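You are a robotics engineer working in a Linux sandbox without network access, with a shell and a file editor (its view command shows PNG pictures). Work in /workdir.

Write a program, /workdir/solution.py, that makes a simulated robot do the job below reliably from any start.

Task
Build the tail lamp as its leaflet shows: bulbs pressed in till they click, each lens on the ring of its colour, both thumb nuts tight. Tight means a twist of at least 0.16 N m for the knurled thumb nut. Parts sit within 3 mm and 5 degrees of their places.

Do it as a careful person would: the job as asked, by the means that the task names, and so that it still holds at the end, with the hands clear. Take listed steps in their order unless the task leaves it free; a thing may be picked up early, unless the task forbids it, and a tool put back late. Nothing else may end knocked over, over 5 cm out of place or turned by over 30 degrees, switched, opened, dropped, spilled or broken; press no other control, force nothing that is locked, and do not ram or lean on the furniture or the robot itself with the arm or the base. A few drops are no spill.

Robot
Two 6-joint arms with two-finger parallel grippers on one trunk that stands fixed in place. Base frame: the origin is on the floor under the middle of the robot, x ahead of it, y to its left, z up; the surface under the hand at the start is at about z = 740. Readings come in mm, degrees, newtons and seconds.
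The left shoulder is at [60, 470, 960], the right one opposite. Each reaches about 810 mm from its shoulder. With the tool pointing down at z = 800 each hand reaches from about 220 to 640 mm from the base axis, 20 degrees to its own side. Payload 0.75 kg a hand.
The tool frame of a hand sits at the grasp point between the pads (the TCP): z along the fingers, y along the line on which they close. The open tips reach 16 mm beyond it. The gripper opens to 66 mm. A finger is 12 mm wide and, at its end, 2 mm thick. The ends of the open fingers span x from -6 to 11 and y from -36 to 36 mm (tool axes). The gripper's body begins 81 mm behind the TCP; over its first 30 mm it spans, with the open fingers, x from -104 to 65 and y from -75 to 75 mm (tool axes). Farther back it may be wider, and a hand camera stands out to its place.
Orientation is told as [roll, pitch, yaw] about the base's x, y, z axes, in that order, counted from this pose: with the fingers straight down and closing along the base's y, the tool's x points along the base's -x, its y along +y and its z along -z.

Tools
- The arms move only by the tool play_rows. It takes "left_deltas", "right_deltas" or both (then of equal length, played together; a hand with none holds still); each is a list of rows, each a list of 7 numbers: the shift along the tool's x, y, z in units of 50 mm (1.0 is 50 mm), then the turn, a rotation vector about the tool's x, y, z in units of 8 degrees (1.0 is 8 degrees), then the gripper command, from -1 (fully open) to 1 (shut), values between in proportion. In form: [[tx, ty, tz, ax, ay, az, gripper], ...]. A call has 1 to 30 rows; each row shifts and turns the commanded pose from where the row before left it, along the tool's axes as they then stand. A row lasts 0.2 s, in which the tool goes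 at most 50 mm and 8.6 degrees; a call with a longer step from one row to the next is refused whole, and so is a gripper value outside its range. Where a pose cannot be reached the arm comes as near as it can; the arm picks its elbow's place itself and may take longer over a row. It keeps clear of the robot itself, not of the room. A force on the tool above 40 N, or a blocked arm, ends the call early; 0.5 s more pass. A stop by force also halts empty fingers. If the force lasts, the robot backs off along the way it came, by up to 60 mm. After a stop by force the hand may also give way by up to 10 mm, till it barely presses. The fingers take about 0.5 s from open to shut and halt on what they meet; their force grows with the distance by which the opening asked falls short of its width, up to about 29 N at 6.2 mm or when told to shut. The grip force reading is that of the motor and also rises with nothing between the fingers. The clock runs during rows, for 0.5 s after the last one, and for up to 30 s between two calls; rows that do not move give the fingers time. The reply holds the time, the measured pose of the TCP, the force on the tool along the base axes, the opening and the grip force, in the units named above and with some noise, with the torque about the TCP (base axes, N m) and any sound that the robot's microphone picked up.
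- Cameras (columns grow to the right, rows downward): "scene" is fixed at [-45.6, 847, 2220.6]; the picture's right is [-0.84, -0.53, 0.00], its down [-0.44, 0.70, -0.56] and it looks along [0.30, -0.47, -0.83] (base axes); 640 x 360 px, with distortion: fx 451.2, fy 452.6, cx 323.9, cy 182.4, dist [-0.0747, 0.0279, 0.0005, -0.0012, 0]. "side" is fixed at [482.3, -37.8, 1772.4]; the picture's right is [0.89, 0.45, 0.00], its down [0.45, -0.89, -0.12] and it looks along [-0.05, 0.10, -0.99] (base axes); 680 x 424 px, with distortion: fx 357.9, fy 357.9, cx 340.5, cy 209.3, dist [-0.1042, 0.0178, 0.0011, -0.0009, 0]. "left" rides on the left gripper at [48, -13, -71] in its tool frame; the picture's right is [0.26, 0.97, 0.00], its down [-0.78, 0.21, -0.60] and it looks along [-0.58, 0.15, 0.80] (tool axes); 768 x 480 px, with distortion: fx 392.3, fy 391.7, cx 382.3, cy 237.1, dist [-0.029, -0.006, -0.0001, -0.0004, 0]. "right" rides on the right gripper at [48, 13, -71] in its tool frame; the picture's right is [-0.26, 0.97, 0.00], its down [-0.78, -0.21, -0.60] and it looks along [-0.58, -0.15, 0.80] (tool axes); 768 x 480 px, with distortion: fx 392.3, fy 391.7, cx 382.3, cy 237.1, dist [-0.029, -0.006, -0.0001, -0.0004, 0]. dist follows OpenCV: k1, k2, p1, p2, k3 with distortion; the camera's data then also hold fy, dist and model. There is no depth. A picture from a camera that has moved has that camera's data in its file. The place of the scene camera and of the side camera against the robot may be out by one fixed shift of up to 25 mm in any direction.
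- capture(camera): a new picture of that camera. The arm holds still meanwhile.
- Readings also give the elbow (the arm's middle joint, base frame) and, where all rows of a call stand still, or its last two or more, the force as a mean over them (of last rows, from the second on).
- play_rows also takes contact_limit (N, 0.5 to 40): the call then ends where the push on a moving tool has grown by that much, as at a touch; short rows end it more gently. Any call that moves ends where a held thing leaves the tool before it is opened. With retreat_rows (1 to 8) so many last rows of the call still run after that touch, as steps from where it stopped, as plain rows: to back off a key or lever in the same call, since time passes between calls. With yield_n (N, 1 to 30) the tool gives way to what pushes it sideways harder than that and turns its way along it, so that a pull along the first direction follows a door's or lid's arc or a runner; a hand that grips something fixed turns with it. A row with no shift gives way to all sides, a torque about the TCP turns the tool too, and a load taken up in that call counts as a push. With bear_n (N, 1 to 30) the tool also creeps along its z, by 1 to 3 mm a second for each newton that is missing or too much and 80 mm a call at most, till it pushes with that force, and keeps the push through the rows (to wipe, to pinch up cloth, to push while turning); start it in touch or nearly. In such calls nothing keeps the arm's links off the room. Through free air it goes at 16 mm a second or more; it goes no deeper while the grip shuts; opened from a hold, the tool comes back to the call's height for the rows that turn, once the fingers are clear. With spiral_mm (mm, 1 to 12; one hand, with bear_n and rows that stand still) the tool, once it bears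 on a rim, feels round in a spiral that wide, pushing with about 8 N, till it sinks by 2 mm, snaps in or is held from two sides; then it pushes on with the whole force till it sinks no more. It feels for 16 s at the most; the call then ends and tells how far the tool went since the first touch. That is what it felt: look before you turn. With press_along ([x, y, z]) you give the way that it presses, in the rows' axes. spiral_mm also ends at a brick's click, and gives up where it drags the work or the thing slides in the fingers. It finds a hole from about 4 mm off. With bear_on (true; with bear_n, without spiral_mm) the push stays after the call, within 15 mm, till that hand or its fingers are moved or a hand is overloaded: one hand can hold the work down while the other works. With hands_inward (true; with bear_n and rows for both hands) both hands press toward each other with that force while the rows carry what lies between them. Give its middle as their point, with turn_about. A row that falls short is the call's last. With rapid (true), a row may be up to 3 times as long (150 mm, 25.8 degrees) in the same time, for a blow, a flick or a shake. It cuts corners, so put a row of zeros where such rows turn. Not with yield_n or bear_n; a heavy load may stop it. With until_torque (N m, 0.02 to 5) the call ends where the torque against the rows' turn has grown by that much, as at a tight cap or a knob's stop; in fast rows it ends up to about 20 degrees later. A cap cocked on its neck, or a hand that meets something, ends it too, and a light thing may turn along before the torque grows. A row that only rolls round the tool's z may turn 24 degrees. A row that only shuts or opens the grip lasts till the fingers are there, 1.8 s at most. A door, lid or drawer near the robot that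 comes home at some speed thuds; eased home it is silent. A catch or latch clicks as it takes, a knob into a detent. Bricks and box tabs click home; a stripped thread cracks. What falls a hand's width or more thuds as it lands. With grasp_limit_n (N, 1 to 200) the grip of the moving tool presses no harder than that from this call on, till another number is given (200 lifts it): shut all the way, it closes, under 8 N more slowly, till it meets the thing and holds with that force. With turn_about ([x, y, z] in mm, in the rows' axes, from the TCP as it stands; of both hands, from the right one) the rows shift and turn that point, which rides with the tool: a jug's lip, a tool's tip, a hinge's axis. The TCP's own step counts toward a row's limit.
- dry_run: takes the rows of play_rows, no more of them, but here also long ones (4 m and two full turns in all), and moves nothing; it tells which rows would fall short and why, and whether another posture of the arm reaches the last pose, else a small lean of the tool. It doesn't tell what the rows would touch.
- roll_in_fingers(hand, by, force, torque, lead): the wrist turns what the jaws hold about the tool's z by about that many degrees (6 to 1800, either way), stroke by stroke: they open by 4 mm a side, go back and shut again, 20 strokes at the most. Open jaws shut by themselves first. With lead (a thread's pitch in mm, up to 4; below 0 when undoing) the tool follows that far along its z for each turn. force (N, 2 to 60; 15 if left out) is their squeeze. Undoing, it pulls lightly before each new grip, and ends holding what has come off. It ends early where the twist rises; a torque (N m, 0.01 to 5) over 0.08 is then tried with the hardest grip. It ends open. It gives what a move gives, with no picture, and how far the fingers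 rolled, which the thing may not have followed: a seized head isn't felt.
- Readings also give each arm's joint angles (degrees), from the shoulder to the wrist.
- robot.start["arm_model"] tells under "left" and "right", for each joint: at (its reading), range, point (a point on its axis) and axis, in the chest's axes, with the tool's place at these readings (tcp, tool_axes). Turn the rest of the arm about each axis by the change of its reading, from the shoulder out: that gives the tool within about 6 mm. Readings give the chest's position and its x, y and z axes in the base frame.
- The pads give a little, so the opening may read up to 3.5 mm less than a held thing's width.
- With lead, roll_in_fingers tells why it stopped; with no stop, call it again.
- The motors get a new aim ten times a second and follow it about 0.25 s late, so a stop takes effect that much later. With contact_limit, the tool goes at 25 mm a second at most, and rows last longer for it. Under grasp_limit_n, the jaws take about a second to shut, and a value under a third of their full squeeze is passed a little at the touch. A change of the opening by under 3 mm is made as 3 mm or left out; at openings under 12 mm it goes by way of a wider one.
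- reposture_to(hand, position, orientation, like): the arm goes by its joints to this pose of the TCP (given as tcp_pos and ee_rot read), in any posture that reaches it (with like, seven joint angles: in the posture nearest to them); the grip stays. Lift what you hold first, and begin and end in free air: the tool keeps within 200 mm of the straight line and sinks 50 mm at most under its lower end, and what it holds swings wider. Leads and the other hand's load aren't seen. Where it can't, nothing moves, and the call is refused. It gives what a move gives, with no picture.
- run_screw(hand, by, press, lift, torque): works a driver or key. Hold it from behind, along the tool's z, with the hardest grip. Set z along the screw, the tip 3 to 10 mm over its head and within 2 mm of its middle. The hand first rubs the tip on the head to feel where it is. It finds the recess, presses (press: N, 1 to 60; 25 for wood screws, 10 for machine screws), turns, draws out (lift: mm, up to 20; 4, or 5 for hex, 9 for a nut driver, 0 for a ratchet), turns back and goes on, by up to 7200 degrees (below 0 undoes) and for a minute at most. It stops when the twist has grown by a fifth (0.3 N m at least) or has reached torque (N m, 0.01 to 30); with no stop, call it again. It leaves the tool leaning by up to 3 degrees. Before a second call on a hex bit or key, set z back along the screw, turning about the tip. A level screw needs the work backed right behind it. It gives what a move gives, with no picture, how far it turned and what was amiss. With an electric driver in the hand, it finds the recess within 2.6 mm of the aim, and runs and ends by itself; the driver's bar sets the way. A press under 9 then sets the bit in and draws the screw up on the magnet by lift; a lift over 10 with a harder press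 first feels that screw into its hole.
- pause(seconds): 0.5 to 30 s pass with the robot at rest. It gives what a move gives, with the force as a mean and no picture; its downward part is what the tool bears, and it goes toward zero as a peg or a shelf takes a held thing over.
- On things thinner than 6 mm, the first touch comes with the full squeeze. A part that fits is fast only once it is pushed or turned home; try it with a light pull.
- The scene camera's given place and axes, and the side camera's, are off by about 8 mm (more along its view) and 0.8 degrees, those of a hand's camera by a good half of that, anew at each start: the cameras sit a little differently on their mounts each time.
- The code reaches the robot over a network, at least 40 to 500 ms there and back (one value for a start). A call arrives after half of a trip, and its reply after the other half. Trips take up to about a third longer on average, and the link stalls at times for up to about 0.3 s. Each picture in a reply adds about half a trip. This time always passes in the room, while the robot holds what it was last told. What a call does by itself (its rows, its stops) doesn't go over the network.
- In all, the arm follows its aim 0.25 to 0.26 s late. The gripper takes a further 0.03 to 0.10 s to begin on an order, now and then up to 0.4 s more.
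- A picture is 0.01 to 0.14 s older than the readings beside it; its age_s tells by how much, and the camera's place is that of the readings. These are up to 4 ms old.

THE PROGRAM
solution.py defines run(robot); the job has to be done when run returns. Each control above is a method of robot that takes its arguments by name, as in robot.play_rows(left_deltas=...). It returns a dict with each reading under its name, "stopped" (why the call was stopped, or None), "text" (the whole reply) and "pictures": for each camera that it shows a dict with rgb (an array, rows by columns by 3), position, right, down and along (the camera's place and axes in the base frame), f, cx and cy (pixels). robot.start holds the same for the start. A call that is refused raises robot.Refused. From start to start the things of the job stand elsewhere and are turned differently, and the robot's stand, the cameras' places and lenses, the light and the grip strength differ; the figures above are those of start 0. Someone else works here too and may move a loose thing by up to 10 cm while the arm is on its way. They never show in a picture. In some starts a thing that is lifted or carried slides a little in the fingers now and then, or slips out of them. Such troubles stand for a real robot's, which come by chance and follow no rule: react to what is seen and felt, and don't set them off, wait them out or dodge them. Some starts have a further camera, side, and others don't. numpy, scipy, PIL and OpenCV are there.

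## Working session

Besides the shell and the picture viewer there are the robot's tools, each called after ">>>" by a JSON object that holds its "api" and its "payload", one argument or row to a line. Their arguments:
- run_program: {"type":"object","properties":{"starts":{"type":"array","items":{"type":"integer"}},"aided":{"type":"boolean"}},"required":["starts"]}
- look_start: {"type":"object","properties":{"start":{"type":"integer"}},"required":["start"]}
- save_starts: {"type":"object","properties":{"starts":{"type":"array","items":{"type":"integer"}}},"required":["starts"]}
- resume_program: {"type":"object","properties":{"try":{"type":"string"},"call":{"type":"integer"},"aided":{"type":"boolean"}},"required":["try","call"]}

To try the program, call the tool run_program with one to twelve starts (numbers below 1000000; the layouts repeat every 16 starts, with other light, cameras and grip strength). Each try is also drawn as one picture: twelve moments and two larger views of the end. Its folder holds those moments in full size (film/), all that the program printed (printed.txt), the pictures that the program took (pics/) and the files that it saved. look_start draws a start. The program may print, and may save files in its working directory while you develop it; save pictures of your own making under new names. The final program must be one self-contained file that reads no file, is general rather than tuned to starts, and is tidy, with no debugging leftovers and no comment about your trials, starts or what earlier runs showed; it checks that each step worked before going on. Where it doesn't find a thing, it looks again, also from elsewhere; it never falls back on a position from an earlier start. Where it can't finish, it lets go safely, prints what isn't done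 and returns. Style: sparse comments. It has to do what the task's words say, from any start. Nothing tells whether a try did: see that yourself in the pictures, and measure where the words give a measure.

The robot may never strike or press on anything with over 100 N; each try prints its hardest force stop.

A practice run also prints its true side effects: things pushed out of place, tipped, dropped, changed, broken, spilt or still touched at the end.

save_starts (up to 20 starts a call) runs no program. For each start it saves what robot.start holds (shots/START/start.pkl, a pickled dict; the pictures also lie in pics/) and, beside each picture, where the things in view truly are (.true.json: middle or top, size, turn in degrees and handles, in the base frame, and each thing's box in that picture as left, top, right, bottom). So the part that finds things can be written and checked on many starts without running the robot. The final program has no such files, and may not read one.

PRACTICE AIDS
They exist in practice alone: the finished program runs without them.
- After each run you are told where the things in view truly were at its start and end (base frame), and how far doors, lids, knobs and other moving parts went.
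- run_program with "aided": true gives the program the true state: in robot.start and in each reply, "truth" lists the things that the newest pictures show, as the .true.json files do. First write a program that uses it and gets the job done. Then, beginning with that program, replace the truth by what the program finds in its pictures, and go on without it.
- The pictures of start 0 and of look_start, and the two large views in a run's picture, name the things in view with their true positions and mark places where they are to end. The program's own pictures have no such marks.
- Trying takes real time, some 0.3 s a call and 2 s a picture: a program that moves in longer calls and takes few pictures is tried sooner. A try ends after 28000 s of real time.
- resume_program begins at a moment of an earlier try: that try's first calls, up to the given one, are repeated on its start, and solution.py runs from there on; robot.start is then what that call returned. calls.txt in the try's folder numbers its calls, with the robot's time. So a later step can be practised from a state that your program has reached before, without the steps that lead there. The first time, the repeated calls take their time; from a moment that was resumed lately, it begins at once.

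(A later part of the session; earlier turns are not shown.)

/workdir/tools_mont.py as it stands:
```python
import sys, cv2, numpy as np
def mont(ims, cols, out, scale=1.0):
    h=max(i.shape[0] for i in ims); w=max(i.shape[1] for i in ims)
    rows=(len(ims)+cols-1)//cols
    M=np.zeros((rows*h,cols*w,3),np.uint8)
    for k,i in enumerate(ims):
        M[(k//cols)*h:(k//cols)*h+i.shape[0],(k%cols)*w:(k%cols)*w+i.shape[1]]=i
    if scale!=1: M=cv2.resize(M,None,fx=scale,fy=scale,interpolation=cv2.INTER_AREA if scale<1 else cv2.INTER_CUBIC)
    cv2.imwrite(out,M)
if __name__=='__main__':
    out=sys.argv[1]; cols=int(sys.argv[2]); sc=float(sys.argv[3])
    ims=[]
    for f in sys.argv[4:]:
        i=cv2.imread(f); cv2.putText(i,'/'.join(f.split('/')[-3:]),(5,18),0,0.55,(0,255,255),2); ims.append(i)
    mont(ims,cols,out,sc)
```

View /workdir/tmp/m.png

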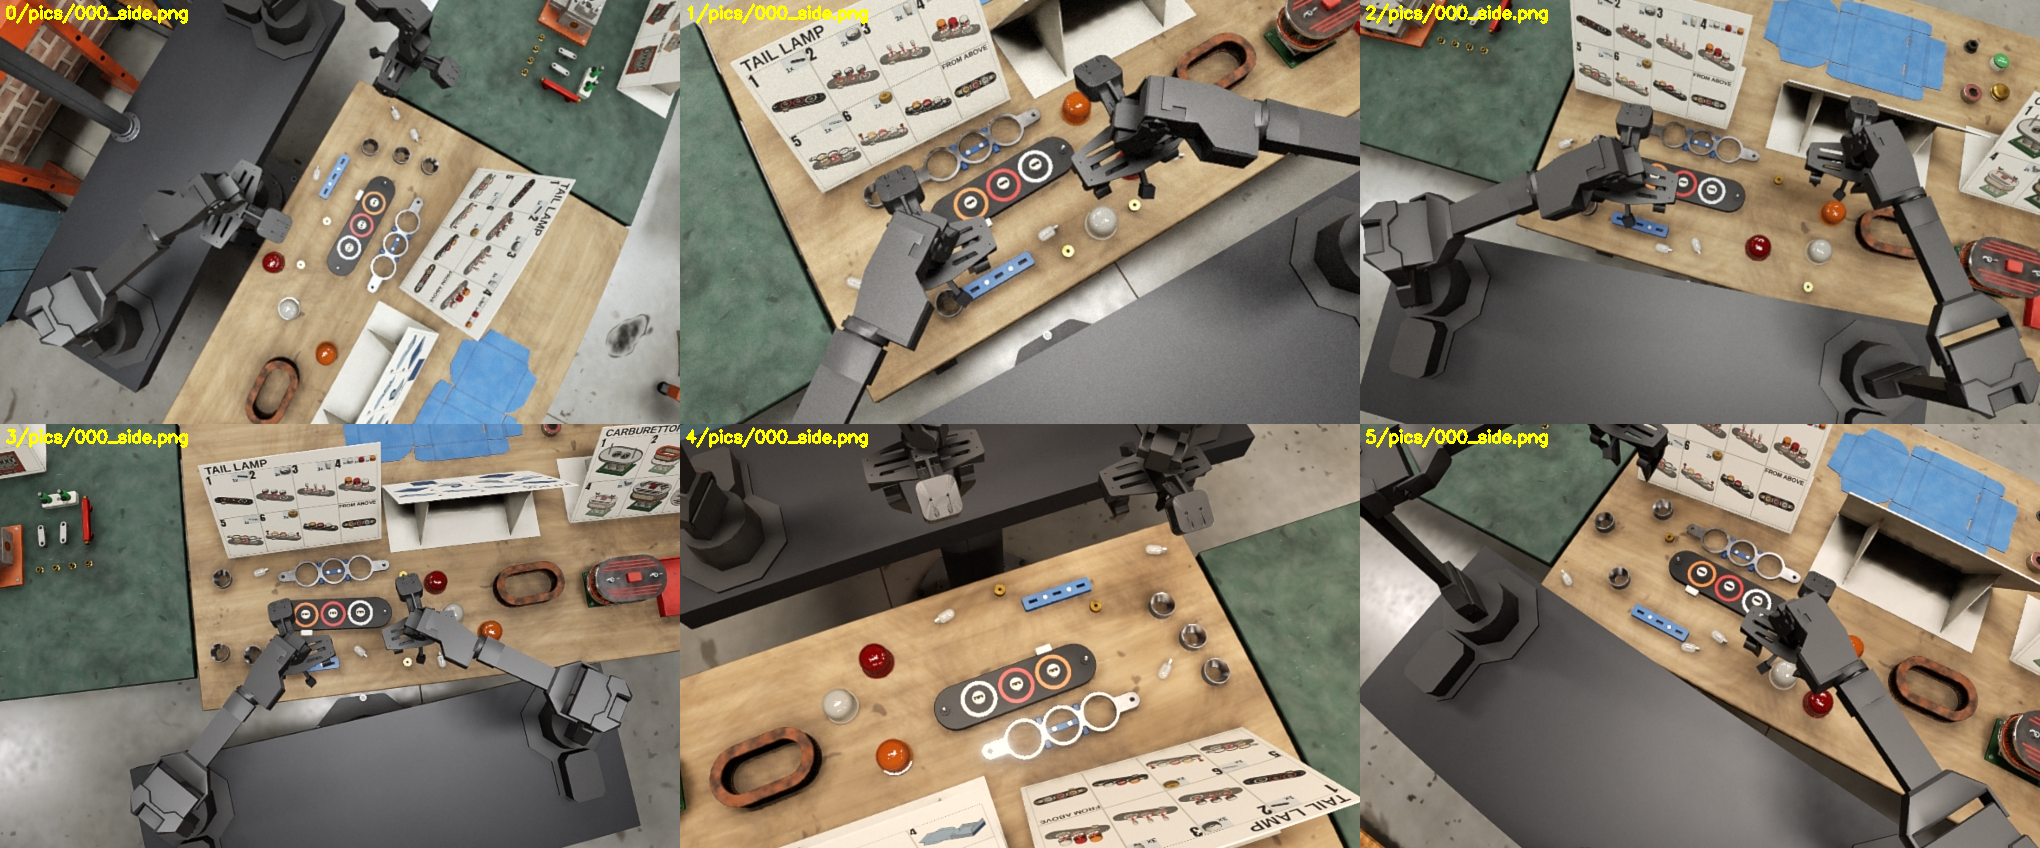

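View /workdir/tmp/m2.png

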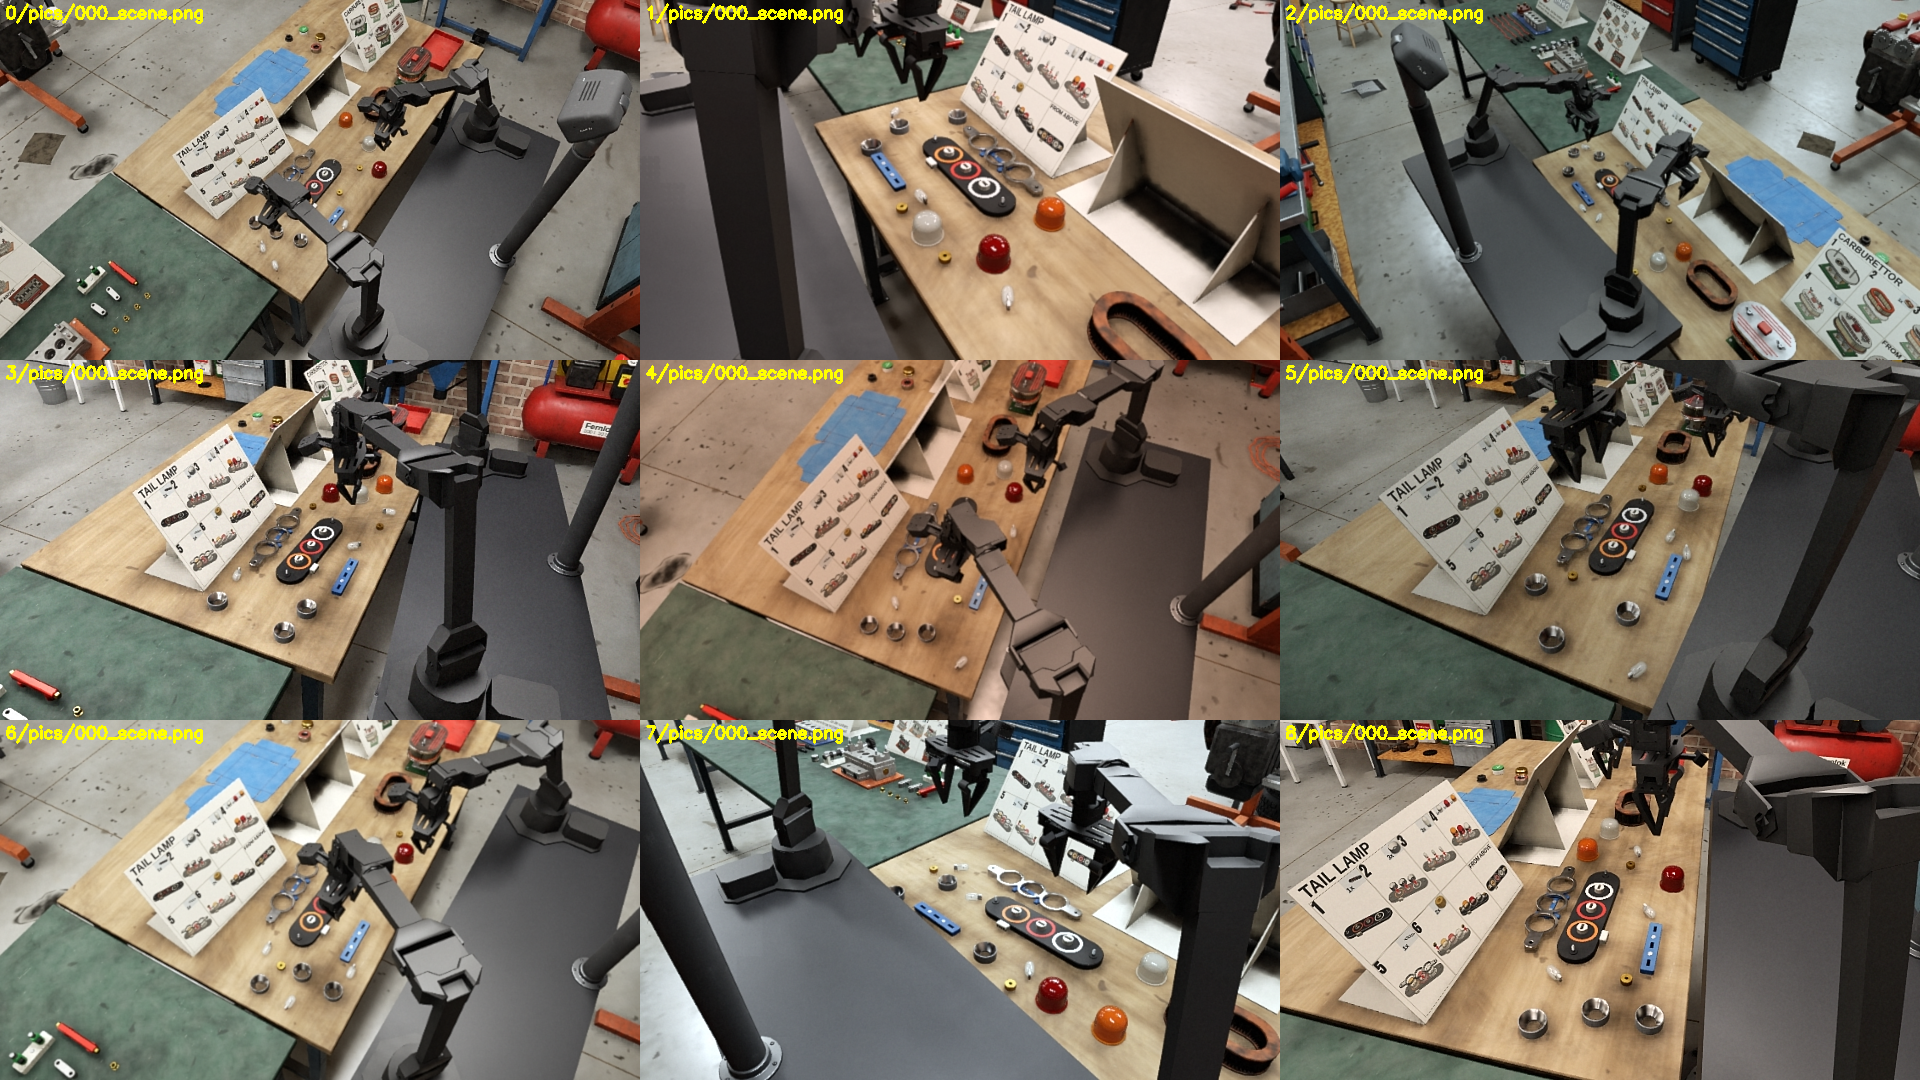

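```bash
cd /workdir; python3 tools_mont.py tmp/m3.png 3 0.9 shots/{1,3,5,7,8,9}/pics/000_left.png shots/{5,7,13}/pics/000_right.png
```

```text
(no output)
```

View /workdir/tmp/m3.png

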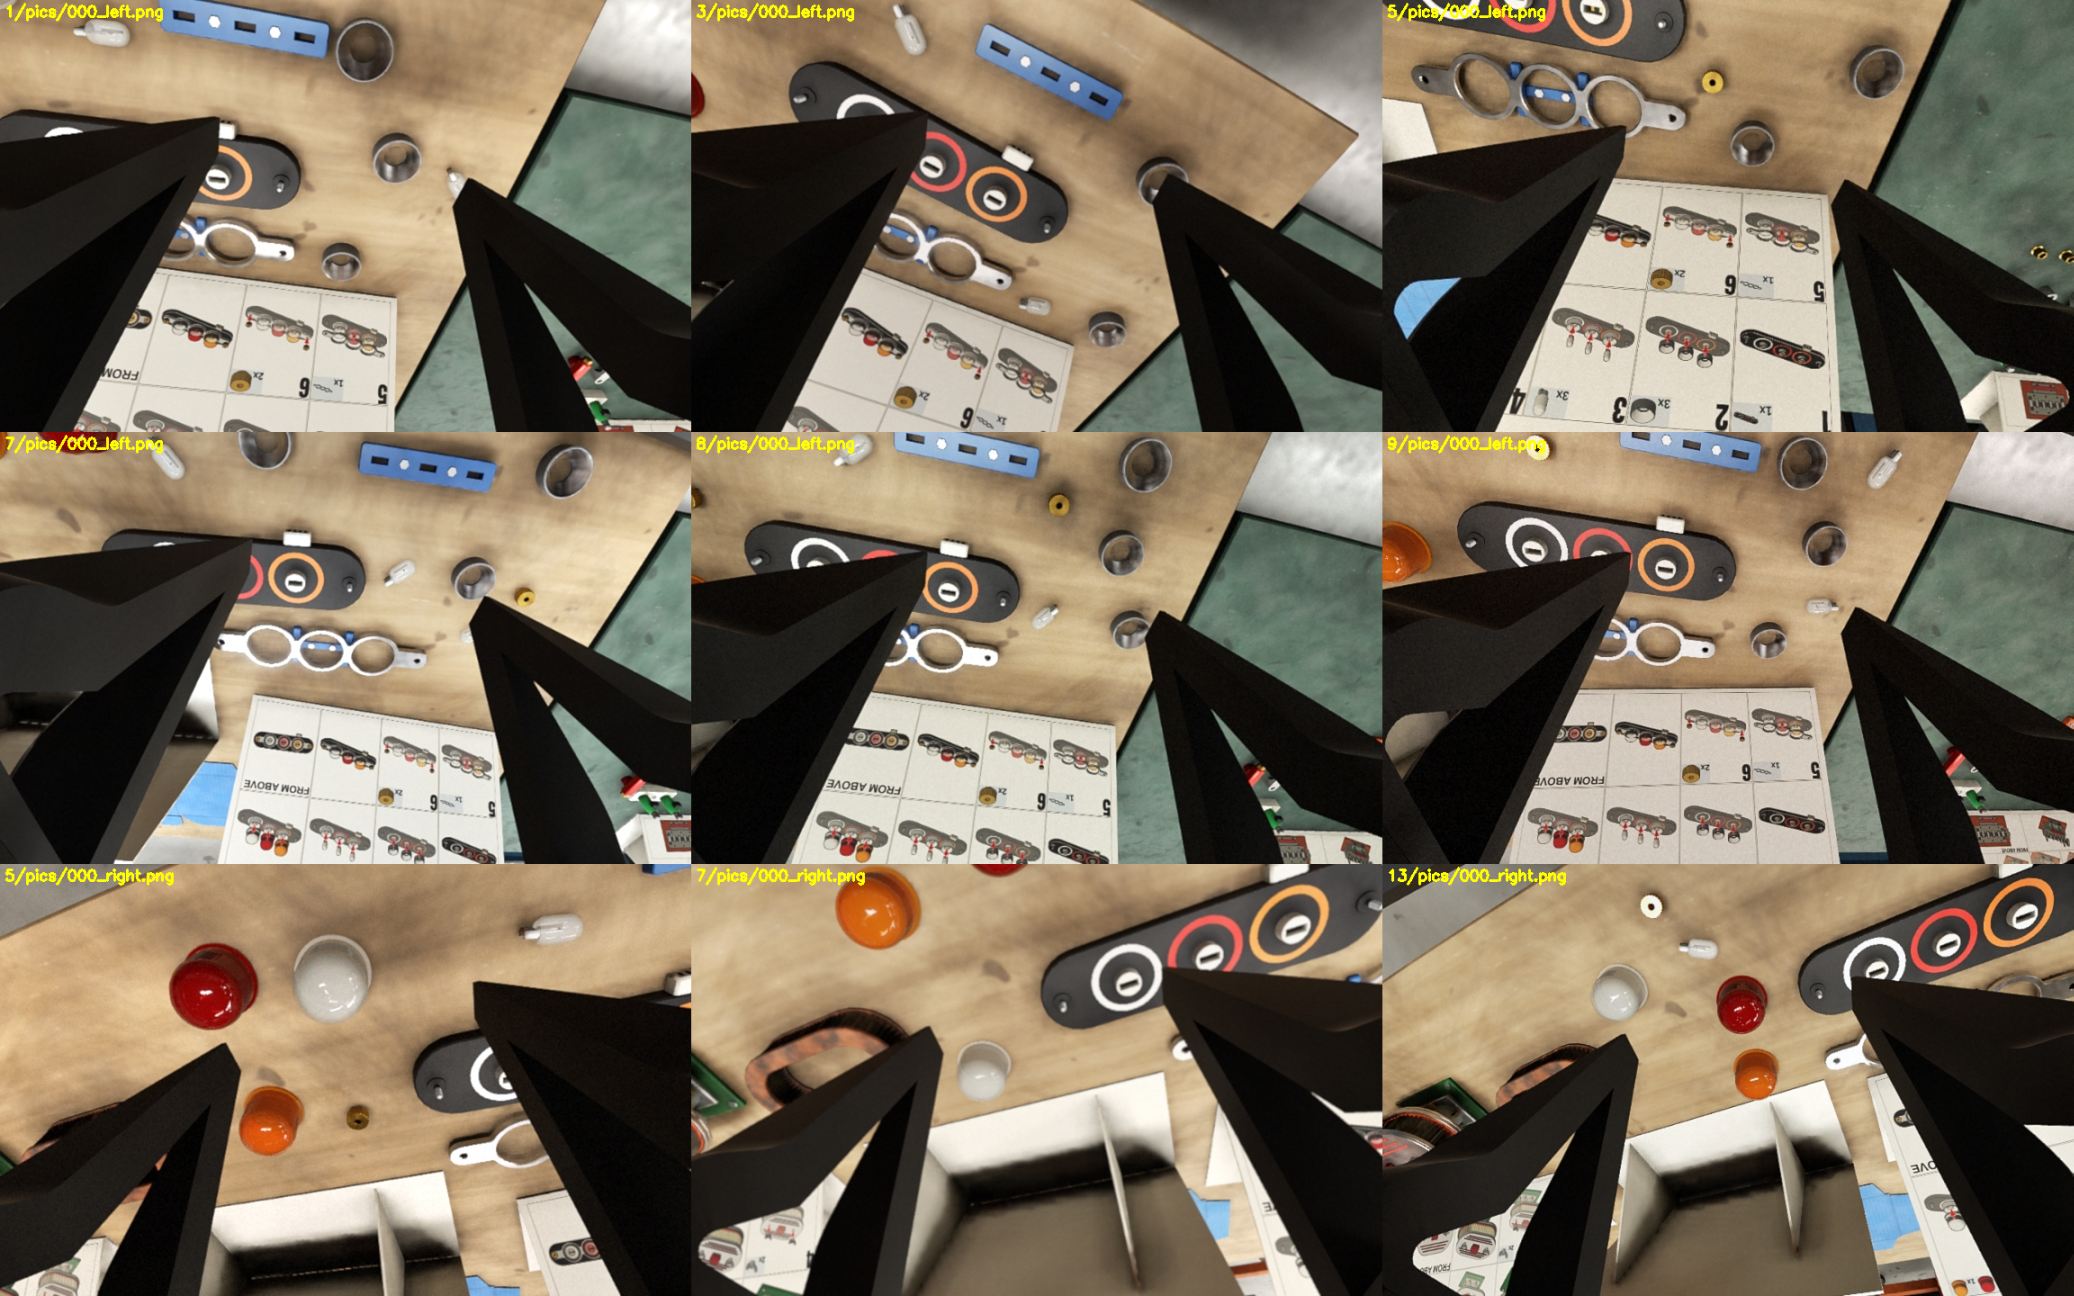

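```bash
cd /workdir; cat > solution.py <<'E'
import numpy as np, time, os
def show(tag, r):
    print(tag, {k:v for k,v in r.items() if k not in ('pictures','text','arm_model','truth')}, list(r.get('pictures',{})))
def run(robot):
    print(os.getcwd(), os.listdir('.'), dir(robot))
    print(robot.start.get('truth'))
    t=time.time()
    r=robot.play_rows(left_deltas=[[0,0,0,0,0,0,-1]]*2); print(r['text']); show('still',r); print(time.time()-t)
    for i in range(3):
        t=time.time(); r=robot.play_rows(left_deltas=[[0,0,0,0,0,0,-1]]*2); print('still',r['left_tcp_pos'],r['left_ee_rot'],r['clock'],time.time()-t)
    r=robot.play_rows(left_deltas=[[0,0,.5,0,0,0,-1]]*4); print('down100',r['left_tcp_pos'],r['left_ee_rot'],r['clock'],r['left_force'])
    for i in range(3):
        r=robot.play_rows(left_deltas=[[0,0,0,0,0,0,-1]]*2); print('still',r['left_tcp_pos'],r['left_ee_rot'],r['clock'],r['left_force'])
    for d in [(0.02,0,0)]*8+[(-0.02,0,0)]*12+[(0,0.02,0)]*8+[(0,-0.02,0)]*12+[(0,0,0.02)]*8+[(0,0,-0.02)]*12:
        r=robot.play_rows(left_deltas=[[*d,0,0,0,-1]]); print(d,r['left_tcp_pos'],r['left_ee_rot'],r['clock'],r['left_force'],r['left_joint angles'])
    t=time.time(); r=robot.capture(camera='left'); show('cap',r); print(time.time()-t); print(r['text'])
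    r=robot.dry_run(left_deltas=[[-3,-5,0,0,0,0,-1]]); print(r)
    r=robot.pause(seconds=1); print(r['text'])
E
```

```text
(no output)
```

>>> {"api": "run_program", "payload": {
  "starts": [0],
  "aided": true
}}

```text
start 0: the program ran to its end; ended at 73 s after 71 calls; force stops 0; side effects: none; picture: runs/002_start0/film.png
truly, at the start (base frame, mm): tail lamp housing middle [496.0, 61.0, 757.0], turned -92.0 degrees; lamp reflector middle [423.0, 276.0, 750.0], turned 88.0 degrees; orange lens middle [574.0, -297.0, 765.0], turned 123.0 degrees; lamp reflector middle [515.0, 296.0, 750.0], turned -14.0 degrees; red lens middle [330.0, -144.0, 765.0], turned 9.0 degrees; lamp reflector middle [603.0, 305.0, 750.0], turned 42.0 degrees; white lens middle [427.0, -238.0, 765.0], turned 146.0 degrees; chrome bezel middle [612.0, 57.0, 752.0], turned -92.0 degrees; wedge bulb middle [444.0, 404.0, 750.0], turned 142.0 degrees; wedge bulb middle [524.0, 369.0, 750.0], turned -45.0 degrees; wedge bulb middle [321.0, 137.0, 750.0], turned 105.0 degrees; knurled thumb nut middle [401.0, -114.0, 747.0], turned -56.0 degrees; knurled thumb nut middle [411.0, 27.0, 747.0], turned 27.0 degrees
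truly, at the end (base frame, mm): tail lamp housing middle [496.0, 61.0, 757.0], turned -92.0 degrees; lamp reflector middle [423.0, 276.0, 750.0], turned 88.0 degrees; orange lens middle [574.0, -297.0, 765.0], turned 123.0 degrees; lamp reflector middle [515.0, 296.0, 750.0], turned -14.0 degrees; red lens middle [330.0, -144.0, 765.0], turned 9.0 degrees; lamp reflector middle [603.0, 305.0, 750.0], turned 42.0 degrees; white lens middle [427.0, -238.0, 765.0], turned 146.0 degrees; chrome bezel middle [612.0, 57.0, 752.0], turned -92.0 degrees; wedge bulb middle [444.0, 404.0, 750.0], turned 142.0 degrees; wedge bulb middle [524.0, 369.0, 750.0], turned -45.0 degrees; wedge bulb middle [321.0, 137.0, 750.0], turned 105.0 degrees; knurled thumb nut middle [401.0, -114.0, 747.0], turned -56.0 degrees; knurled thumb nut middle [411.0, 27.0, 747.0], turned 27.0 degrees; tail lamp leaflet middle [800.0, 147.0, 873.0], turned -98.0 degrees
 0, 'foot_top_z': [740.0, 760.0]}, {'name': 'orange lens', 'centre': [574.0, -297.0, 765.0], 'size': [60.0, 60.0, 50.0], 'yaw': 123.0, 'tilt': 0, 'foot_top_z': [740.0, 790.0]}, {'name': 'lamp reflector', 'centre': [515.0, 296.0, 750.0], 'size': [50.0, 50.0, 20.0], 'yaw': -14.0, 'tilt': 0, 'foot_top_z': [740.0, 760.0]}, {'name': 'red lens', 'centre': [330.0, -144.0, 765.0], 'size': [60.0, 60.0, 50.0], 'yaw': 9.0, 'tilt': 0, 'foot_top_z': [740.0, 790.0]}, {'name': 'lamp reflector', 'centre': [603.0, 305.0, 750.0], 'size': [50.0, 50.0, 20.0], 'yaw': 42.0, 'tilt': 0, 'foot_top_z': [740.0, 760.0]}, {'name': 'white lens', 'centre': [427.0, -238.0, 765.0], 'size': [60.0, 60.0, 50.0], 'yaw': 146.0, 'tilt': 0, 'foot_top_z': [740.0, 790.0]}, {'name': 'chrome bezel', 'centre': [612.0, 57.0, 752.0], 'size': [301.0, 74.0, 8.0], 'yaw': -92.0, 'tilt':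 0, 'foot_top_z': [748.0, 756.0]}, {'name': 'wedge bulb', 'centre': [444.0, 404.0, 750.0], 'size': [20.0, 20.0, 42.0], 'yaw': 142.0, 'tilt': 90, 'foot_top_z': [740.0, 760.0]}, {'name': 'wedge bulb', 'centre': [524.0, 369.0, 750.0], 'size': [20.0, 20.0, 42.0], 'yaw': -45.0, 'tilt': 90, 'foot_top_z': [740.0, 760.0]}, {'name': 'wedge bulb', 'centre': [321.0, 137.0, 750.0], 'size': [20.0, 20.0, 42.0], 'yaw': 105.0, 'tilt': 90, 'foot_top_z': [740.0, 760.0]}, {'name': 'knurled thumb nut', 'centre': [401.0, -114.0, 747.0], 'size': [22.0, 22.0, 15.0], 'yaw': -56.0, 'tilt': 0, 'foot_top_z': [740.0, 755.0]}, {'name': 'knurled thumb nut', 'centre': [411.0, 27.0, 747.0], 'size': [22.0, 22.0, 15.0], 'yaw': 27.0, 'tilt': 0, 'foot_top_z': [740.0, 755.0]}, {'name': 'tail lamp leaflet', 'centre': [800.0, 147.0, 873.0], 'size': [420.0, 193.0, 265.0], 'yaw': -98.0, 'tilt': 0, 'foot_top_z': [740.0, 1005.0]}], 'pictures': {}}
clock: 73.1
left_tcp_pos: [419.5, 348.6, 923.9]
left_ee_rot: [0.4, 1.3, -0.1]
left_force: [-1.5, 0.5, -2.2]
left_mean force: [-1.18, 0.35, -1.51]
left_ft_torque: [-0.09, -0.09, 0.04]
left_width: 66.0
left_grasp_force: 0.1
left_joint angles: [18.6, 9.9, 0.0, 104.0, 0.1, 67.5, 18.4]
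left_elbow: [164.0, 435.0, 1244.9]
right_tcp_pos: [284.7, -47.0, 1076.1]
right_ee_rot: [-1.0, 0.5, 0.2]
right_force: [-0.3, -1.3, -1.1]
right_mean force: [-0.42, -1.02, -0.81]
right_ft_torque: [0.12, -0.04, 0.04]
right_width: 66.0
right_grasp_force: 0.1
right_joint angles: [62.0, 28.0, 0.0, 46.7, 0.0, 106.4, 61.8]
right_elbow: [151.0, -299.2, 1197.1]
chest position: [0.1, 0.1, 959.8]
chest axes: [[1.0, 0.0, 0.0], [0.0, 1.0, 0.0], [0.0, 0.0, 1.0]]
```

```bash
cd /workdir; ls -R runs/002_start0 | head -40; cut -c1-420 runs/002_start0/printed.txt | head -130; head runs/002_start0/calls.txt
```

```text
runs/002_start0:
calls.txt
film
film.png
pics
printed.txt
solution.py

runs/002_start0/film:
00_0s.png
01_6s.png
02_17s.png
03_22s.png
04_27s.png
05_32s.png
06_43s.png
07_48s.png
08_53s.png
09_59s.png
10_71s.png
11_73s.png

runs/002_start0/pics:
000_left.json
000_left.png
000_right.json
000_right.png
000_scene.json
000_scene.png
000_side.json
000_side.png
082_left.json
082_left.png
/workdir/runs/002_start0 ['.link', 'solution.py', 'printed.txt', 'pics'] ['Refused', '__class__', '__copy__', '__deepcopy__', '__delattr__', '__dict__', '__dir__', '__doc__', '__eq__', '__firstlineno__', '__format__', '__ge__', '__getattr__', '__getattribute__', '__getstate__', '__gt__', '__hash__', '__init__', '__init_subclass__', '__le__', '__lt__', '__module__', '__ne__', '__new__', '__reduce__', '__reduce_ex__', 
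[{'name': 'tail lamp housing', 'centre': [496.0, 61.0, 757.0], 'size': [312.0, 96.0, 34.0], 'yaw': -92.0, 'tilt': 0, 'foot_top_z': [740.0, 774.0]}, {'name': 'lamp reflector', 'centre': [423.0, 276.0, 750.0], 'size': [50.0, 50.0, 20.0], 'yaw': 88.0, 'tilt': 0, 'foot_top_z': [740.0, 760.0]}, {'name': 'orange lens', 'centre': [574.0, -297.0, 765.0], 'size': [60.0, 60.0, 50.0], 'yaw': 123.0, 'tilt': 0, 'foot_top_z': [740
clock: 1.1
left_tcp_pos: [417.9, 351.5, 1024.2]
left_ee_rot: [0.2, 0.8, -0.1]
left_force: [0.6, -0.3, -0.2]
left_mean force: [0.17, -0.12, 0.34]
left_ft_torque: [0.05, 0.04, 0.02]
left_width: 66.0
left_grasp_force: 0.0
left_joint angles: [18.3, 4.2, 0.0, 91.6, 0.1, 85.0, 18.1]
left_elbow: [136.8, 444.1, 1254.9]
right_tcp_pos: [284.7, -47.0, 1076.1]
right_ee_rot: [-1.0, 0.5, 0.2]
right_force: [-0.6, -1.2, -1.2]
right_mean force: [-0.39, -0.75, -0.73]
right_ft_torque: [0.1, -0.03, 0.03]
right_width: 66.0
right_grasp_force: 0.0
right_joint angles: [62.0, 28.0, 0.0, 46.7, 0.0, 106.4, 61.8]
right_elbow: [151.0, -299.2, 1197.1]
left joints allow a turn about the tool's z of: [190.0, -150.0]
chest position: [0.1, 0.1, 959.8]
chest axes: [[1.0, 0.0, 0.0], [0.0, 1.0, 0.0], [0.0, 0.0, 1.0]]
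still {'stopped': None, 'clock': 1.1, 'left_tcp_pos': [417.9, 351.5, 1024.2], 'left_ee_rot': [0.2, 0.8, -0.1], 'left_force': [0.6, -0.3, -0.2], 'left_mean force': [0.17, -0.12, 0.34], 'left_ft_torque': [0.05, 0.04, 0.02], 'left_width': 66.0, 'left_grasp_force': 0.0, 'left_joint angles': [18.3, 4.2, 0.0, 91.6, 0.1, 85.0, 18.1], 'left_elbow': [136.8, 444.1, 1254.9], 'right_tcp_pos': [284.7, -47.0, 1076.1], 'right_ee_ro
0.507068395614624
still [417.9, 351.5, 1024.2] [0.2, 0.8, -0.1] 2.3 0.565523624420166
still [417.9, 351.5, 1024.2] [0.2, 0.8, -0.1] 3.6 0.5017669200897217
still [417.9, 351.5, 1024.2] [0.2, 0.8, -0.1] 4.8 0.47321271896362305
down100 [417.9, 352.1, 930.1] [0.1, 0.3, 0.0] 6.3 [0.4, -0.3, 0.6]
still [418.0, 352.1, 929.7] [0.1, 0.3, 0.0] 7.6 [-0.5, -0.2, 1.2]
still [418.0, 352.1, 929.7] [0.1, 0.3, 0.0] 8.8 [0.6, -0.4, 1.0]
still [418.0, 352.1, 929.7] [0.1, 0.3, 0.0] 10.0 [0.3, -0.1, 1.1]
(0.02, 0, 0) [417.7, 352.2, 928.9] [0.1, 0.3, 0.0] 11.0 [0.3, 0.2, 1.1] [18.2, 8.4, 0.0, 105.1, 0.1, 66.9, 18.1]
(0.02, 0, 0) [416.7, 352.2, 928.2] [0.1, 0.5, -0.1] 12.0 [-0.1, -0.3, 1.5] [18.3, 8.4, 0.0, 105.3, 0.1, 66.9, 18.1]
(0.02, 0, 0) [415.4, 351.8, 927.1] [0.2, 0.6, -0.1] 13.0 [1.8, 0.3, 0.7] [18.3, 8.4, 0.0, 105.5, 0.1, 66.9, 18.1]
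(0.02, 0, 0) [414.6, 352.0, 926.2] [0.2, 0.8, -0.1] 14.0 [0.9, -0.8, 0.2] [18.4, 8.4, 0.0, 105.7, 0.1, 66.8, 18.1]
(0.02, 0, 0) [413.6, 352.4, 925.0] [0.3, 0.9, -0.1] 15.0 [2.2, 0.3, 1.2] [18.4, 8.4, 0.0, 105.9, 0.1, 66.7, 18.2]
(0.02, 0, 0) [412.8, 352.5, 924.0] [0.3, 1.0, -0.1] 16.0 [1.4, -0.8, -0.1] [18.4, 8.4, 0.0, 106.1, 0.1, 66.6, 18.2]
(0.02, 0, 0) [410.9, 352.4, 922.6] [0.4, 1.3, -0.1] 17.0 [3.6, -1.7, -0.1] [18.5, 8.4, 0.0, 106.5, 0.1, 66.6, 18.3]
(0.02, 0, 0) [410.1, 352.4, 921.1] [0.4, 1.4, -0.1] 18.0 [4.0, -1.2, 0.0] [18.5, 8.4, 0.0, 106.7, 0.1, 66.5, 18.4]
(-0.02, 0, 0) [410.1, 352.4, 921.1] [0.4, 1.4, -0.1] 19.0 [2.8, -1.1, -0.7] [18.5, 8.4, 0.0, 106.7, 0.1, 66.5, 18.4]
(-0.02, 0, 0) [410.1, 352.4, 921.1] [0.4, 1.4, -0.1] 20.0 [1.8, -0.8, 0.1] [18.5, 8.4, 0.0, 106.7, 0.1, 66.5, 18.4]
(-0.02, 0, 0) [410.1, 352.4, 921.1] [0.4, 1.4, -0.1] 21.1 [0.3, -0.5, -0.3] [18.5, 8.4, 0.0, 106.7, 0.1, 66.5, 18.4]
(-0.02, 0, 0) [410.3, 352.4, 921.3] [0.4, 1.4, -0.1] 22.0 [-1.1, 0.7, -2.0] [18.5, 8.4, 0.0, 106.6, 0.1, 66.5, 18.3]
(-0.02, 0, 0) [411.8, 351.8, 922.8] [0.3, 1.1, -0.1] 23.0 [-2.0, 0.1, -0.3] [18.5, 8.4, 0.0, 106.4, 0.1, 66.5, 18.3]
(-0.02, 0, 0) [412.9, 351.7, 923.9] [0.3, 0.9, -0.1] 24.0 [-2.5, 0.7, -1.2] [18.5, 8.4, 0.0, 106.1, 0.1, 66.5, 18.3]
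(-0.02, 0, 0) [414.6, 351.0, 925.9] [0.2, 0.7, -0.1] 25.1 [-2.0, 0.7, -1.1] [18.5, 8.4, 0.0, 105.7, 0.1, 66.6, 18.3]
(-0.02, 0, 0) [415.2, 350.9, 925.5] [0.2, 0.7, -0.1] 26.1 [-3.7, 1.5, -0.2] [18.5, 8.5, 0.0, 105.6, 0.1, 66.6, 18.3]
(-0.02, 0, 0) [416.0, 350.7, 925.4] [0.2, 0.7, -0.1] 27.2 [-3.1, 1.0, -1.4] [18.5, 8.7, 0.0, 105.4, 0.1, 66.7, 18.3]
(-0.02, 0, 0) [417.5, 350.8, 925.1] [0.2, 0.7, -0.1] 28.2 [-3.5, 1.3, -0.6] [18.4, 8.9, 0.0, 105.1, 0.1, 66.7, 18.2]
(-0.02, 0, 0) [417.5, 350.8, 925.1] [0.2, 0.7, -0.1] 29.2 [-3.8, 0.3, -0.4] [18.4, 8.9, 0.0, 105.1, 0.1, 66.7, 18.2]
(-0.02, 0, 0) [418.9, 350.9, 925.0] [0.2, 0.7, -0.1] 30.3 [-3.0, 0.2, -1.2] [18.3, 9.2, 0.0, 104.8, 0.1, 66.7, 18.1]
(0, 0.02, 0) [418.9, 351.4, 925.3] [0.2, 0.7, -0.1] 31.3 [-2.6, 0.8, -0.6] [18.2, 9.2, 0.0, 104.8, 0.1, 66.9, 18.1]
(0, 0.02, 0) [419.1, 352.6, 925.4] [0.2, 0.7, -0.1] 32.2 [-1.9, 0.7, 0.0] [18.1, 9.2, 0.0, 104.8, 0.1, 66.9, 17.9]
(0, 0.02, 0) [419.9, 354.3, 925.2] [0.2, 0.7, -0.1] 33.2 [-0.9, -0.2, -0.4] [17.8, 9.2, 0.0, 104.8, 0.1, 66.9, 17.7]
(0, 0.02, 0) [419.9, 354.3, 925.2] [0.2, 0.7, -0.1] 34.2 [-1.0, 1.3, -0.3] [17.8, 9.2, 0.0, 104.8, 0.1, 66.9, 17.7]
(0, 0.02, 0) [420.2, 355.6, 925.2] [0.2, 0.7, 0.0] 35.3 [-2.1, 0.4, -1.2] [17.6, 9.2, 0.0, 104.8, 0.1, 66.9, 17.5]
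(0, 0.02, 0) [420.4, 356.9, 925.2] [0.2, 0.7, 0.0] 36.4 [0.8, 0.0, 0.5] [17.4, 9.1, 0.0, 104.8, 0.1, 66.9, 17.3]
(0, 0.02, 0) [420.7, 357.7, 925.2] [0.2, 0.7, 0.0] 37.4 [-1.1, 0.1, -0.3] [17.3, 9.1, 0.0, 104.8, 0.1, 66.9, 17.2]
(0, 0.02, 0) [421.1, 358.8, 925.1] [0.2, 0.7, 0.0] 38.5 [-0.2, -1.1, 1.0] [17.1, 9.1, 0.0, 104.8, 0.1, 66.9, 17.0]
(0, -0.02, 0) [421.1, 358.8, 925.1] [0.2, 0.7, 0.0] 39.5 [0.9, 0.0, 0.4] [17.1, 9.1, 0.0, 104.8, 0.1, 66.9, 17.0]
(0, -0.02, 0) [421.1, 358.8, 925.1] [0.2, 0.7, 0.0] 40.5 [-0.3, 0.3, 0.0] [17.1, 9.1, 0.0, 104.8, 0.1, 66.9, 17.0]
(0, -0.02, 0) [421.1, 358.7, 925.1] [0.2, 0.7, -0.1] 41.5 [-0.3, 0.8, 0.4] [17.1, 9.2, 0.0, 104.8, 0.1, 66.9, 17.0]
(0, -0.02, 0) [420.7, 357.1, 925.3] [0.2, 0.7, -0.1] 42.5 [-1.1, -0.2, -0.9] [17.4, 9.2, 0.0, 104.8, 0.1, 66.9, 17.2]
(0, -0.02, 0) [420.4, 356.3, 925.1] [0.2, 0.7, -0.1] 43.5 [-1.6, 1.4, 1.0] [17.5, 9.2, 0.0, 104.8, 0.1, 66.9, 17.3]
(0, -0.02, 0) [420.2, 355.8, 925.2] [0.2, 0.8, -0.1] 44.5 [-1.4, 1.4, -0.5] [17.6, 9.2, 0.0, 104.8, 0.1, 66.9, 17.5]
(0, -0.02, 0) [419.6, 354.0, 925.2] [0.2, 0.8, -0.1] 45.5 [-2.2, 2.0, -0.3] [17.9, 9.2, 0.0, 104.8, 0.1, 66.9, 17.7]
(0, -0.02, 0) [419.6, 354.0, 925.2] [0.2, 0.8, -0.1] 46.5 [-3.3, 1.0, -0.6] [17.9, 9.2, 0.0, 104.8, 0.1, 66.9, 17.7]
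(0, -0.02, 0) [419.5, 352.3, 924.9] [0.2, 0.8, -0.1] 47.4 [-2.7, 2.1, -0.4] [18.1, 9.2, 0.0, 104.7, 0.1, 66.9, 17.9]
(0, -0.02, 0) [419.5, 352.2, 925.0] [0.2, 0.8, -0.1] 48.4 [-3.0, 1.9, 0.3] [18.1, 9.2, 0.0, 104.7, 0.1, 66.9, 17.9]
(0, -0.02, 0) [419.0, 350.7, 925.1] [0.2, 0.8, -0.1] 49.4 [-2.5, 1.1, 0.7] [18.4, 9.3, 0.0, 104.7, 0.1, 66.9, 18.1]
(0, -0.02, 0) [419.8, 349.6, 925.9] [0.2, 0.7, -0.1] 50.4 [-3.3, 0.4, -0.4] [18.5, 9.3, 0.0, 104.5, 0.1, 67.0, 18.3]
(0, 0, 0.02) [419.9, 349.6, 924.9] [0.2, 0.8, -0.1] 51.4 [-2.8, 0.8, 0.3] [18.5, 9.4, 0.0, 104.5, 0.1, 67.0, 18.3]
(0, 0, 0.02) [419.9, 349.6, 924.6] [0.2, 0.8, -0.1] 52.5 [-2.2, 1.7, 1.1] [18.5, 9.5, 0.0, 104.5, 0.1, 67.0, 18.3]
(0, 0, 0.02) [420.3, 349.5, 924.1] [0.2, 0.7, -0.1] 53.5 [-1.1, 0.7, 0.8] [18.5, 9.6, 0.0, 104.5, 0.1, 66.8, 18.3]
(0, 0, 0.02) [420.4, 348.7, 923.8] [0.2, 0.7, -0.1] 54.5 [-0.6, 1.0, 1.0] [18.6, 9.6, 0.0, 104.5, 0.1, 66.7, 18.4]
(0, 0, 0.02) [420.6, 348.5, 923.1] [0.2, 0.7, -0.1] 55.5 [-1.2, 0.6, 0.3] [18.6, 9.7, 0.0, 104.5, 0.1, 66.6, 18.4]
(0, 0, 0.02) [421.3, 348.2, 922.3] [0.2, 0.6, -0.1] 56.5 [-0.7, 0.8, 1.3] [18.6, 9.8, 0.0, 104.5, 0.1, 66.4, 18.4]
(0, 0, 0.02) [421.8, 348.0, 922.1] [0.1, 0.4, -0.1] 57.5 [0.8, -0.5, 2.0] [18.6, 9.8, 0.0, 104.5, 0.1, 66.2, 18.4]
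(0, 0, 0.02) [422.1, 347.9, 921.3] [0.1, 0.3, -0.1] 58.4 [0.5, 0.8, 2.0] [18.6, 9.9, 0.0, 104.6, 0.1, 65.9, 18.4]
(0, 0, -0.02) [422.1, 347.9, 921.2] [0.1, 0.3, -0.1] 59.4 [-0.2, -0.4, 2.0] [18.6, 9.9, 0.0, 104.6, 0.1, 65.9, 18.4]
(0, 0, -0.02) [422.1, 347.9, 921.2] [0.1, 0.3, -0.1] 60.4 [-0.7, 0.1, 0.6] [18.6, 9.9, 0.0, 104.6, 0.1, 65.9, 18.4]
(0, 0, -0.02) [421.7, 348.0, 921.2] [0.1, 0.5, -0.1] 61.4 [-0.8, -0.2, -0.4] [18.6, 9.9, 0.0, 104.6, 0.1, 66.0, 18.4]
(0, 0, -0.02) [421.2, 348.4, 921.4] [0.2, 0.6, -0.1] 62.4 [-1.5, -0.2, 0.0] [18.6, 9.9, 0.0, 104.6, 0.1, 66.2, 18.4]
(0, 0, -0.02) [420.7, 348.5, 921.4] [0.2, 0.7, -0.1] 63.4 [-0.7, 0.1, 0.0] [18.6, 9.9, 0.0, 104.6, 0.1, 66.3, 18.4]
(0, 0, -0.02) [420.1, 348.6, 921.3] [0.3, 0.9, -0.1] 64.4 [-2.2, 0.9, -0.2] [18.6, 9.9, 0.0, 104.6, 0.1, 66.5, 18.4]
(0, 0, -0.02) [419.7, 348.7, 921.4] [0.3, 1.0, -0.1] 65.4 [-0.6, 0.2, -0.4] [18.6, 9.9, 0.0, 104.6, 0.1, 66.7, 18.4]
(0, 0, -0.02) [420.0, 348.7, 922.5] [0.3, 1.0, -0.1] 66.4 [-1.3, 0.2, -1.5] [18.6, 9.9, 0.0, 104.3, 0.1, 66.9, 18.4]
(0, 0, -0.02) [419.5, 348.8, 922.5] [0.3, 1.2, -0.1] 67.3 [-1.7, 0.2, -0.9] [18.6, 9.9, 0.0, 104.3, 0.1, 67.0, 18.4]
(0, 0, -0.02) [419.4, 348.7, 922.9] [0.4, 1.3, -0.1] 68.4 [-1.0, 0.7, -0.5] [18.6, 9.9, 0.0, 104.3, 0.1, 67.2, 18.4]
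(0, 0, -0.02) [419.5, 348.6, 923.8] [0.4, 1.3, -0.1] 69.5 [-1.0, 0.5, -1.2] [18.6, 9.9, 0.0, 104.0, 0.1, 67.5, 18.4]
(0, 0, -0.02) [419.5, 348.6, 923.9] [0.4, 1.3, -0.1] 70.5 [-1.1, 0.6, -2.2] [18.6, 9.9, 0.0, 104.0, 0.1, 67.5, 18.4]
cap {'stopped': None, 'taken': ''} ['left']
1.1078732013702393
taken
{'stopped': None, 'text': 'left hand would fall short: row 1 (row 1: the arm is stretched; short by 58.0 mm and 0.0 degrees; no clear posture reaches the last pose from here; it does with the tool turned by [-21.0, -21.0, 0.0] degrees about the base axes)', 'left hand would fall short': 'row 1 (row 1: the arm is stretched; short by 58.0 mm and 0.0 degrees; no clear posture reaches the last pose from here; it does wit
clock: 73.1
left_tcp_pos: [419.5, 348.6, 923.9]
left_ee_rot: [0.4, 1.3, -0.1]
left_force: [-1.5, 0.5, -2.2]
left_mean force: [-1.18, 0.35, -1.51]
left_ft_torque: [-0.09, -0.09, 0.04]
left_width: 66.0
left_grasp_force: 0.1
left_joint angles: [18.6, 9.9, 0.0, 104.0, 0.1, 67.5, 18.4]
left_elbow: [164.0, 435.0, 1244.9]
right_tcp_pos: [284.7, -47.0, 1076.1]
right_ee_rot: [-1.0, 0.5, 0.2]
right_force: [-0.3, -1.3, -1.1]
right_mean force: [-0.42, -1.02, -0.81]
right_ft_torque: [0.12, -0.04, 0.04]
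right_width: 66.0
right_grasp_force: 0.1
right_joint angles: [62.0, 28.0, 0.0, 46.7, 0.0, 106.4, 61.8]
right_elbow: [151.0, -299.2, 1197.1]
chest position: [0.1, 0.1, 959.8]
chest axes: [[1.0, 0.0, 0.0], [0.0, 1.0, 0.0], [0.0, 0.0, 1.0]]
1 1.1 s play_rows
2 2.3 s play_rows
3 3.6 s play_rows
4 4.8 s play_rows
5 6.3 s play_rows
6 7.6 s play_rows
7 8.8 s play_rows
8 10.0 s play_rows
9 11.0 s play_rows
10 12.0 s play_rows
```

```bash
mkdir -p /workdir/dev && cd /workdir && cat > dev/base0.py <<'E'
import numpy as np, cv2, pickle, time
from scipy.spatial.transform import Rotation as Rot
R0=np.diag([-1.,1,-1])
def unit(v): v=np.asarray(v,float); return v/np.linalg.norm(v)
def pose(p,R):
    T=np.eye(4); T[:3,:3]=R; T[:3,3]=p; return T
def rpy(r,p,y): return Rot.from_euler('xyz',[r,p,y],degrees=True).as_matrix()@R0
def cam_pose(pic):
    R=np.stack([pic['right'],pic['down'],pic['along']],1); u,_,vt=np.linalg.svd(R); return pose(pic['position'],u@vt)
class Arm:
    def __init__(s,robot,side):
        s.robot=robot; s.side=side; s.read(robot.start); s.cmd=s.T.copy(); s.grip=-1; s.log=[]
        s.mount=np.linalg.inv(s.T)@cam_pose(robot.start['pictures'][side]) if robot.start.get('pictures') else None
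    def read(s,r):
        s.r=r; s.T=pose(r[s.side+'_tcp_pos'],rpy(*r[s.side+'_ee_rot'])); s.F=np.array(r[s.side+'_force']); s.width=r[s.side+'_width']
    def rows(s,T,step=40,turn=7,grip=None):
        if grip is not None: s.grip=grip
        A=s.cmd; d=T[:3,3]-A[:3,3]; w=Rot.from_matrix(A[:3,:3].T@T[:3,:3]).as_rotvec()
        n=max(1,int(np.ceil(max(np.linalg.norm(d)/step,np.degrees(np.linalg.norm(w))/turn))))
        out=[]
        for i in range(n):
            R=A[:3,:3]@Rot.from_rotvec(w*i/n).as_matrix()
            out.append([*map(float,R.T@d/n/50),*map(float,np.degrees(w)/n/8),float(s.grip)])
        s.cmd=T.copy(); return out
    def play(s,rows,**k):
        for i in range(0,len(rows),30):
            r=s.robot.play_rows(**{s.side+'_deltas':rows[i:i+30]},**k); s.read(r)
            if r['stopped']: print('STOP',r['stopped']); s.cmd=s.T.copy(); break
        return r
    def go(s,T,step=40,turn=7,grip=None,**k):
        return s.play(s.rows(T,step,turn,grip)+[[0,0,0,0,0,0,float(s.grip)]],**k)
    def snap(s,tag=''):
        r=s.robot.capture(camera=s.side); p=r['pictures'][s.side]
        s.log.append(dict(tag=tag,pic=p,r={k:v for k,v in s.r.items() if k not in('pictures','text')},cmd=s.cmd.copy()))
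        return p
E
cat dev/base0.py > solution.py; cat >> solution.py <<'E'
def view(a,target,dist,pitch,yaw,px=(382,130)):
    R=rpy(0,-pitch,yaw)
    d=a.mount[:3,:3]@unit([(px[0]-382)/392,(px[1]-237)/392,1])
    p=np.array(target,float)-R@(a.mount[:3,3]+d*dist)
    return pose(p,R)
def run(robot):
    L=Arm(robot,'left'); Rr=Arm(robot,'right')
    Rr.go(pose([300,-330,1050],rpy(0,0,0)))
    def shot(a,tag,*args,**k):
        T=view(a,*args,**k); a.go(T); a.snap(tag); print(tag,T[:3,3].round(),a.T[:3,3],a.r[a.side+'_ee_rot'],a.r[a.side+'_joint angles'])
    shot(L,'leaf',[644,230,873],400,25,0,px=(430,240))
    shot(L,'leaf',[634,330,930],230,25,0,px=(430,150))
    shot(L,'leaf',[650,180,930],230,25,0,px=(430,150))
    shot(L,'leaf',[580,330,810],230,25,0,px=(430,150))
    shot(L,'leaf',[590,180,810],230,25,0,px=(430,150))
    shot(L,'house',[392,103,750],330,0,0,px=(382,70))
    shot(L,'sock',[385,173,760],140,0,0,px=(400,150))
    shot(L,'stud',[378,237,760],140,0,0,px=(400,150))
    shot(L,'sock30',[385,173,760],140,30,0,px=(400,170))
    shot(L,'stud30',[378,237,760],140,30,0,px=(400,170))
    shot(L,'bezel',[505,110,752],300,10,0,px=(382,80))
    shot(L,'bezel',[500,200,752],160,20,0,px=(400,130))
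    shot(L,'refl',[391,405,750],160,0,0,px=(400,150))
    shot(L,'refl',[391,405,750],150,30,0,px=(400,170))
    shot(L,'bulb',[327,384,750],135,0,0,px=(400,160))
    shot(L,'bulb',[327,384,750],135,30,0,px=(400,180))
    shot(L,'nut',[274,78,750],135,0,-30,px=(400,160))
    shot(L,'nut',[274,78,750],135,30,-30,px=(400,180))
    shot(L,'rack',[255,200,750],170,0,0,px=(400,100))
    shot(L,'rack',[255,200,750],170,30,-30,px=(400,120))
    L.go(pose([300,330,1000],rpy(0,0,0)))
    shot(Rr,'lens',[348,-254,765],200,0,0,px=(364,120))
    shot(Rr,'lens',[348,-254,765],180,30,0,px=(364,120))
    shot(Rr,'lens',[406,-120,765],180,30,30,px=(364,120))
    Rr.go(pose([300,-330,1000],rpy(0,0,0)),grip=1); Rr.snap('shut')
    pickle.dump(L.log+Rr.log,open('log.pkl','wb'))
E
```

```text
(no output)
```

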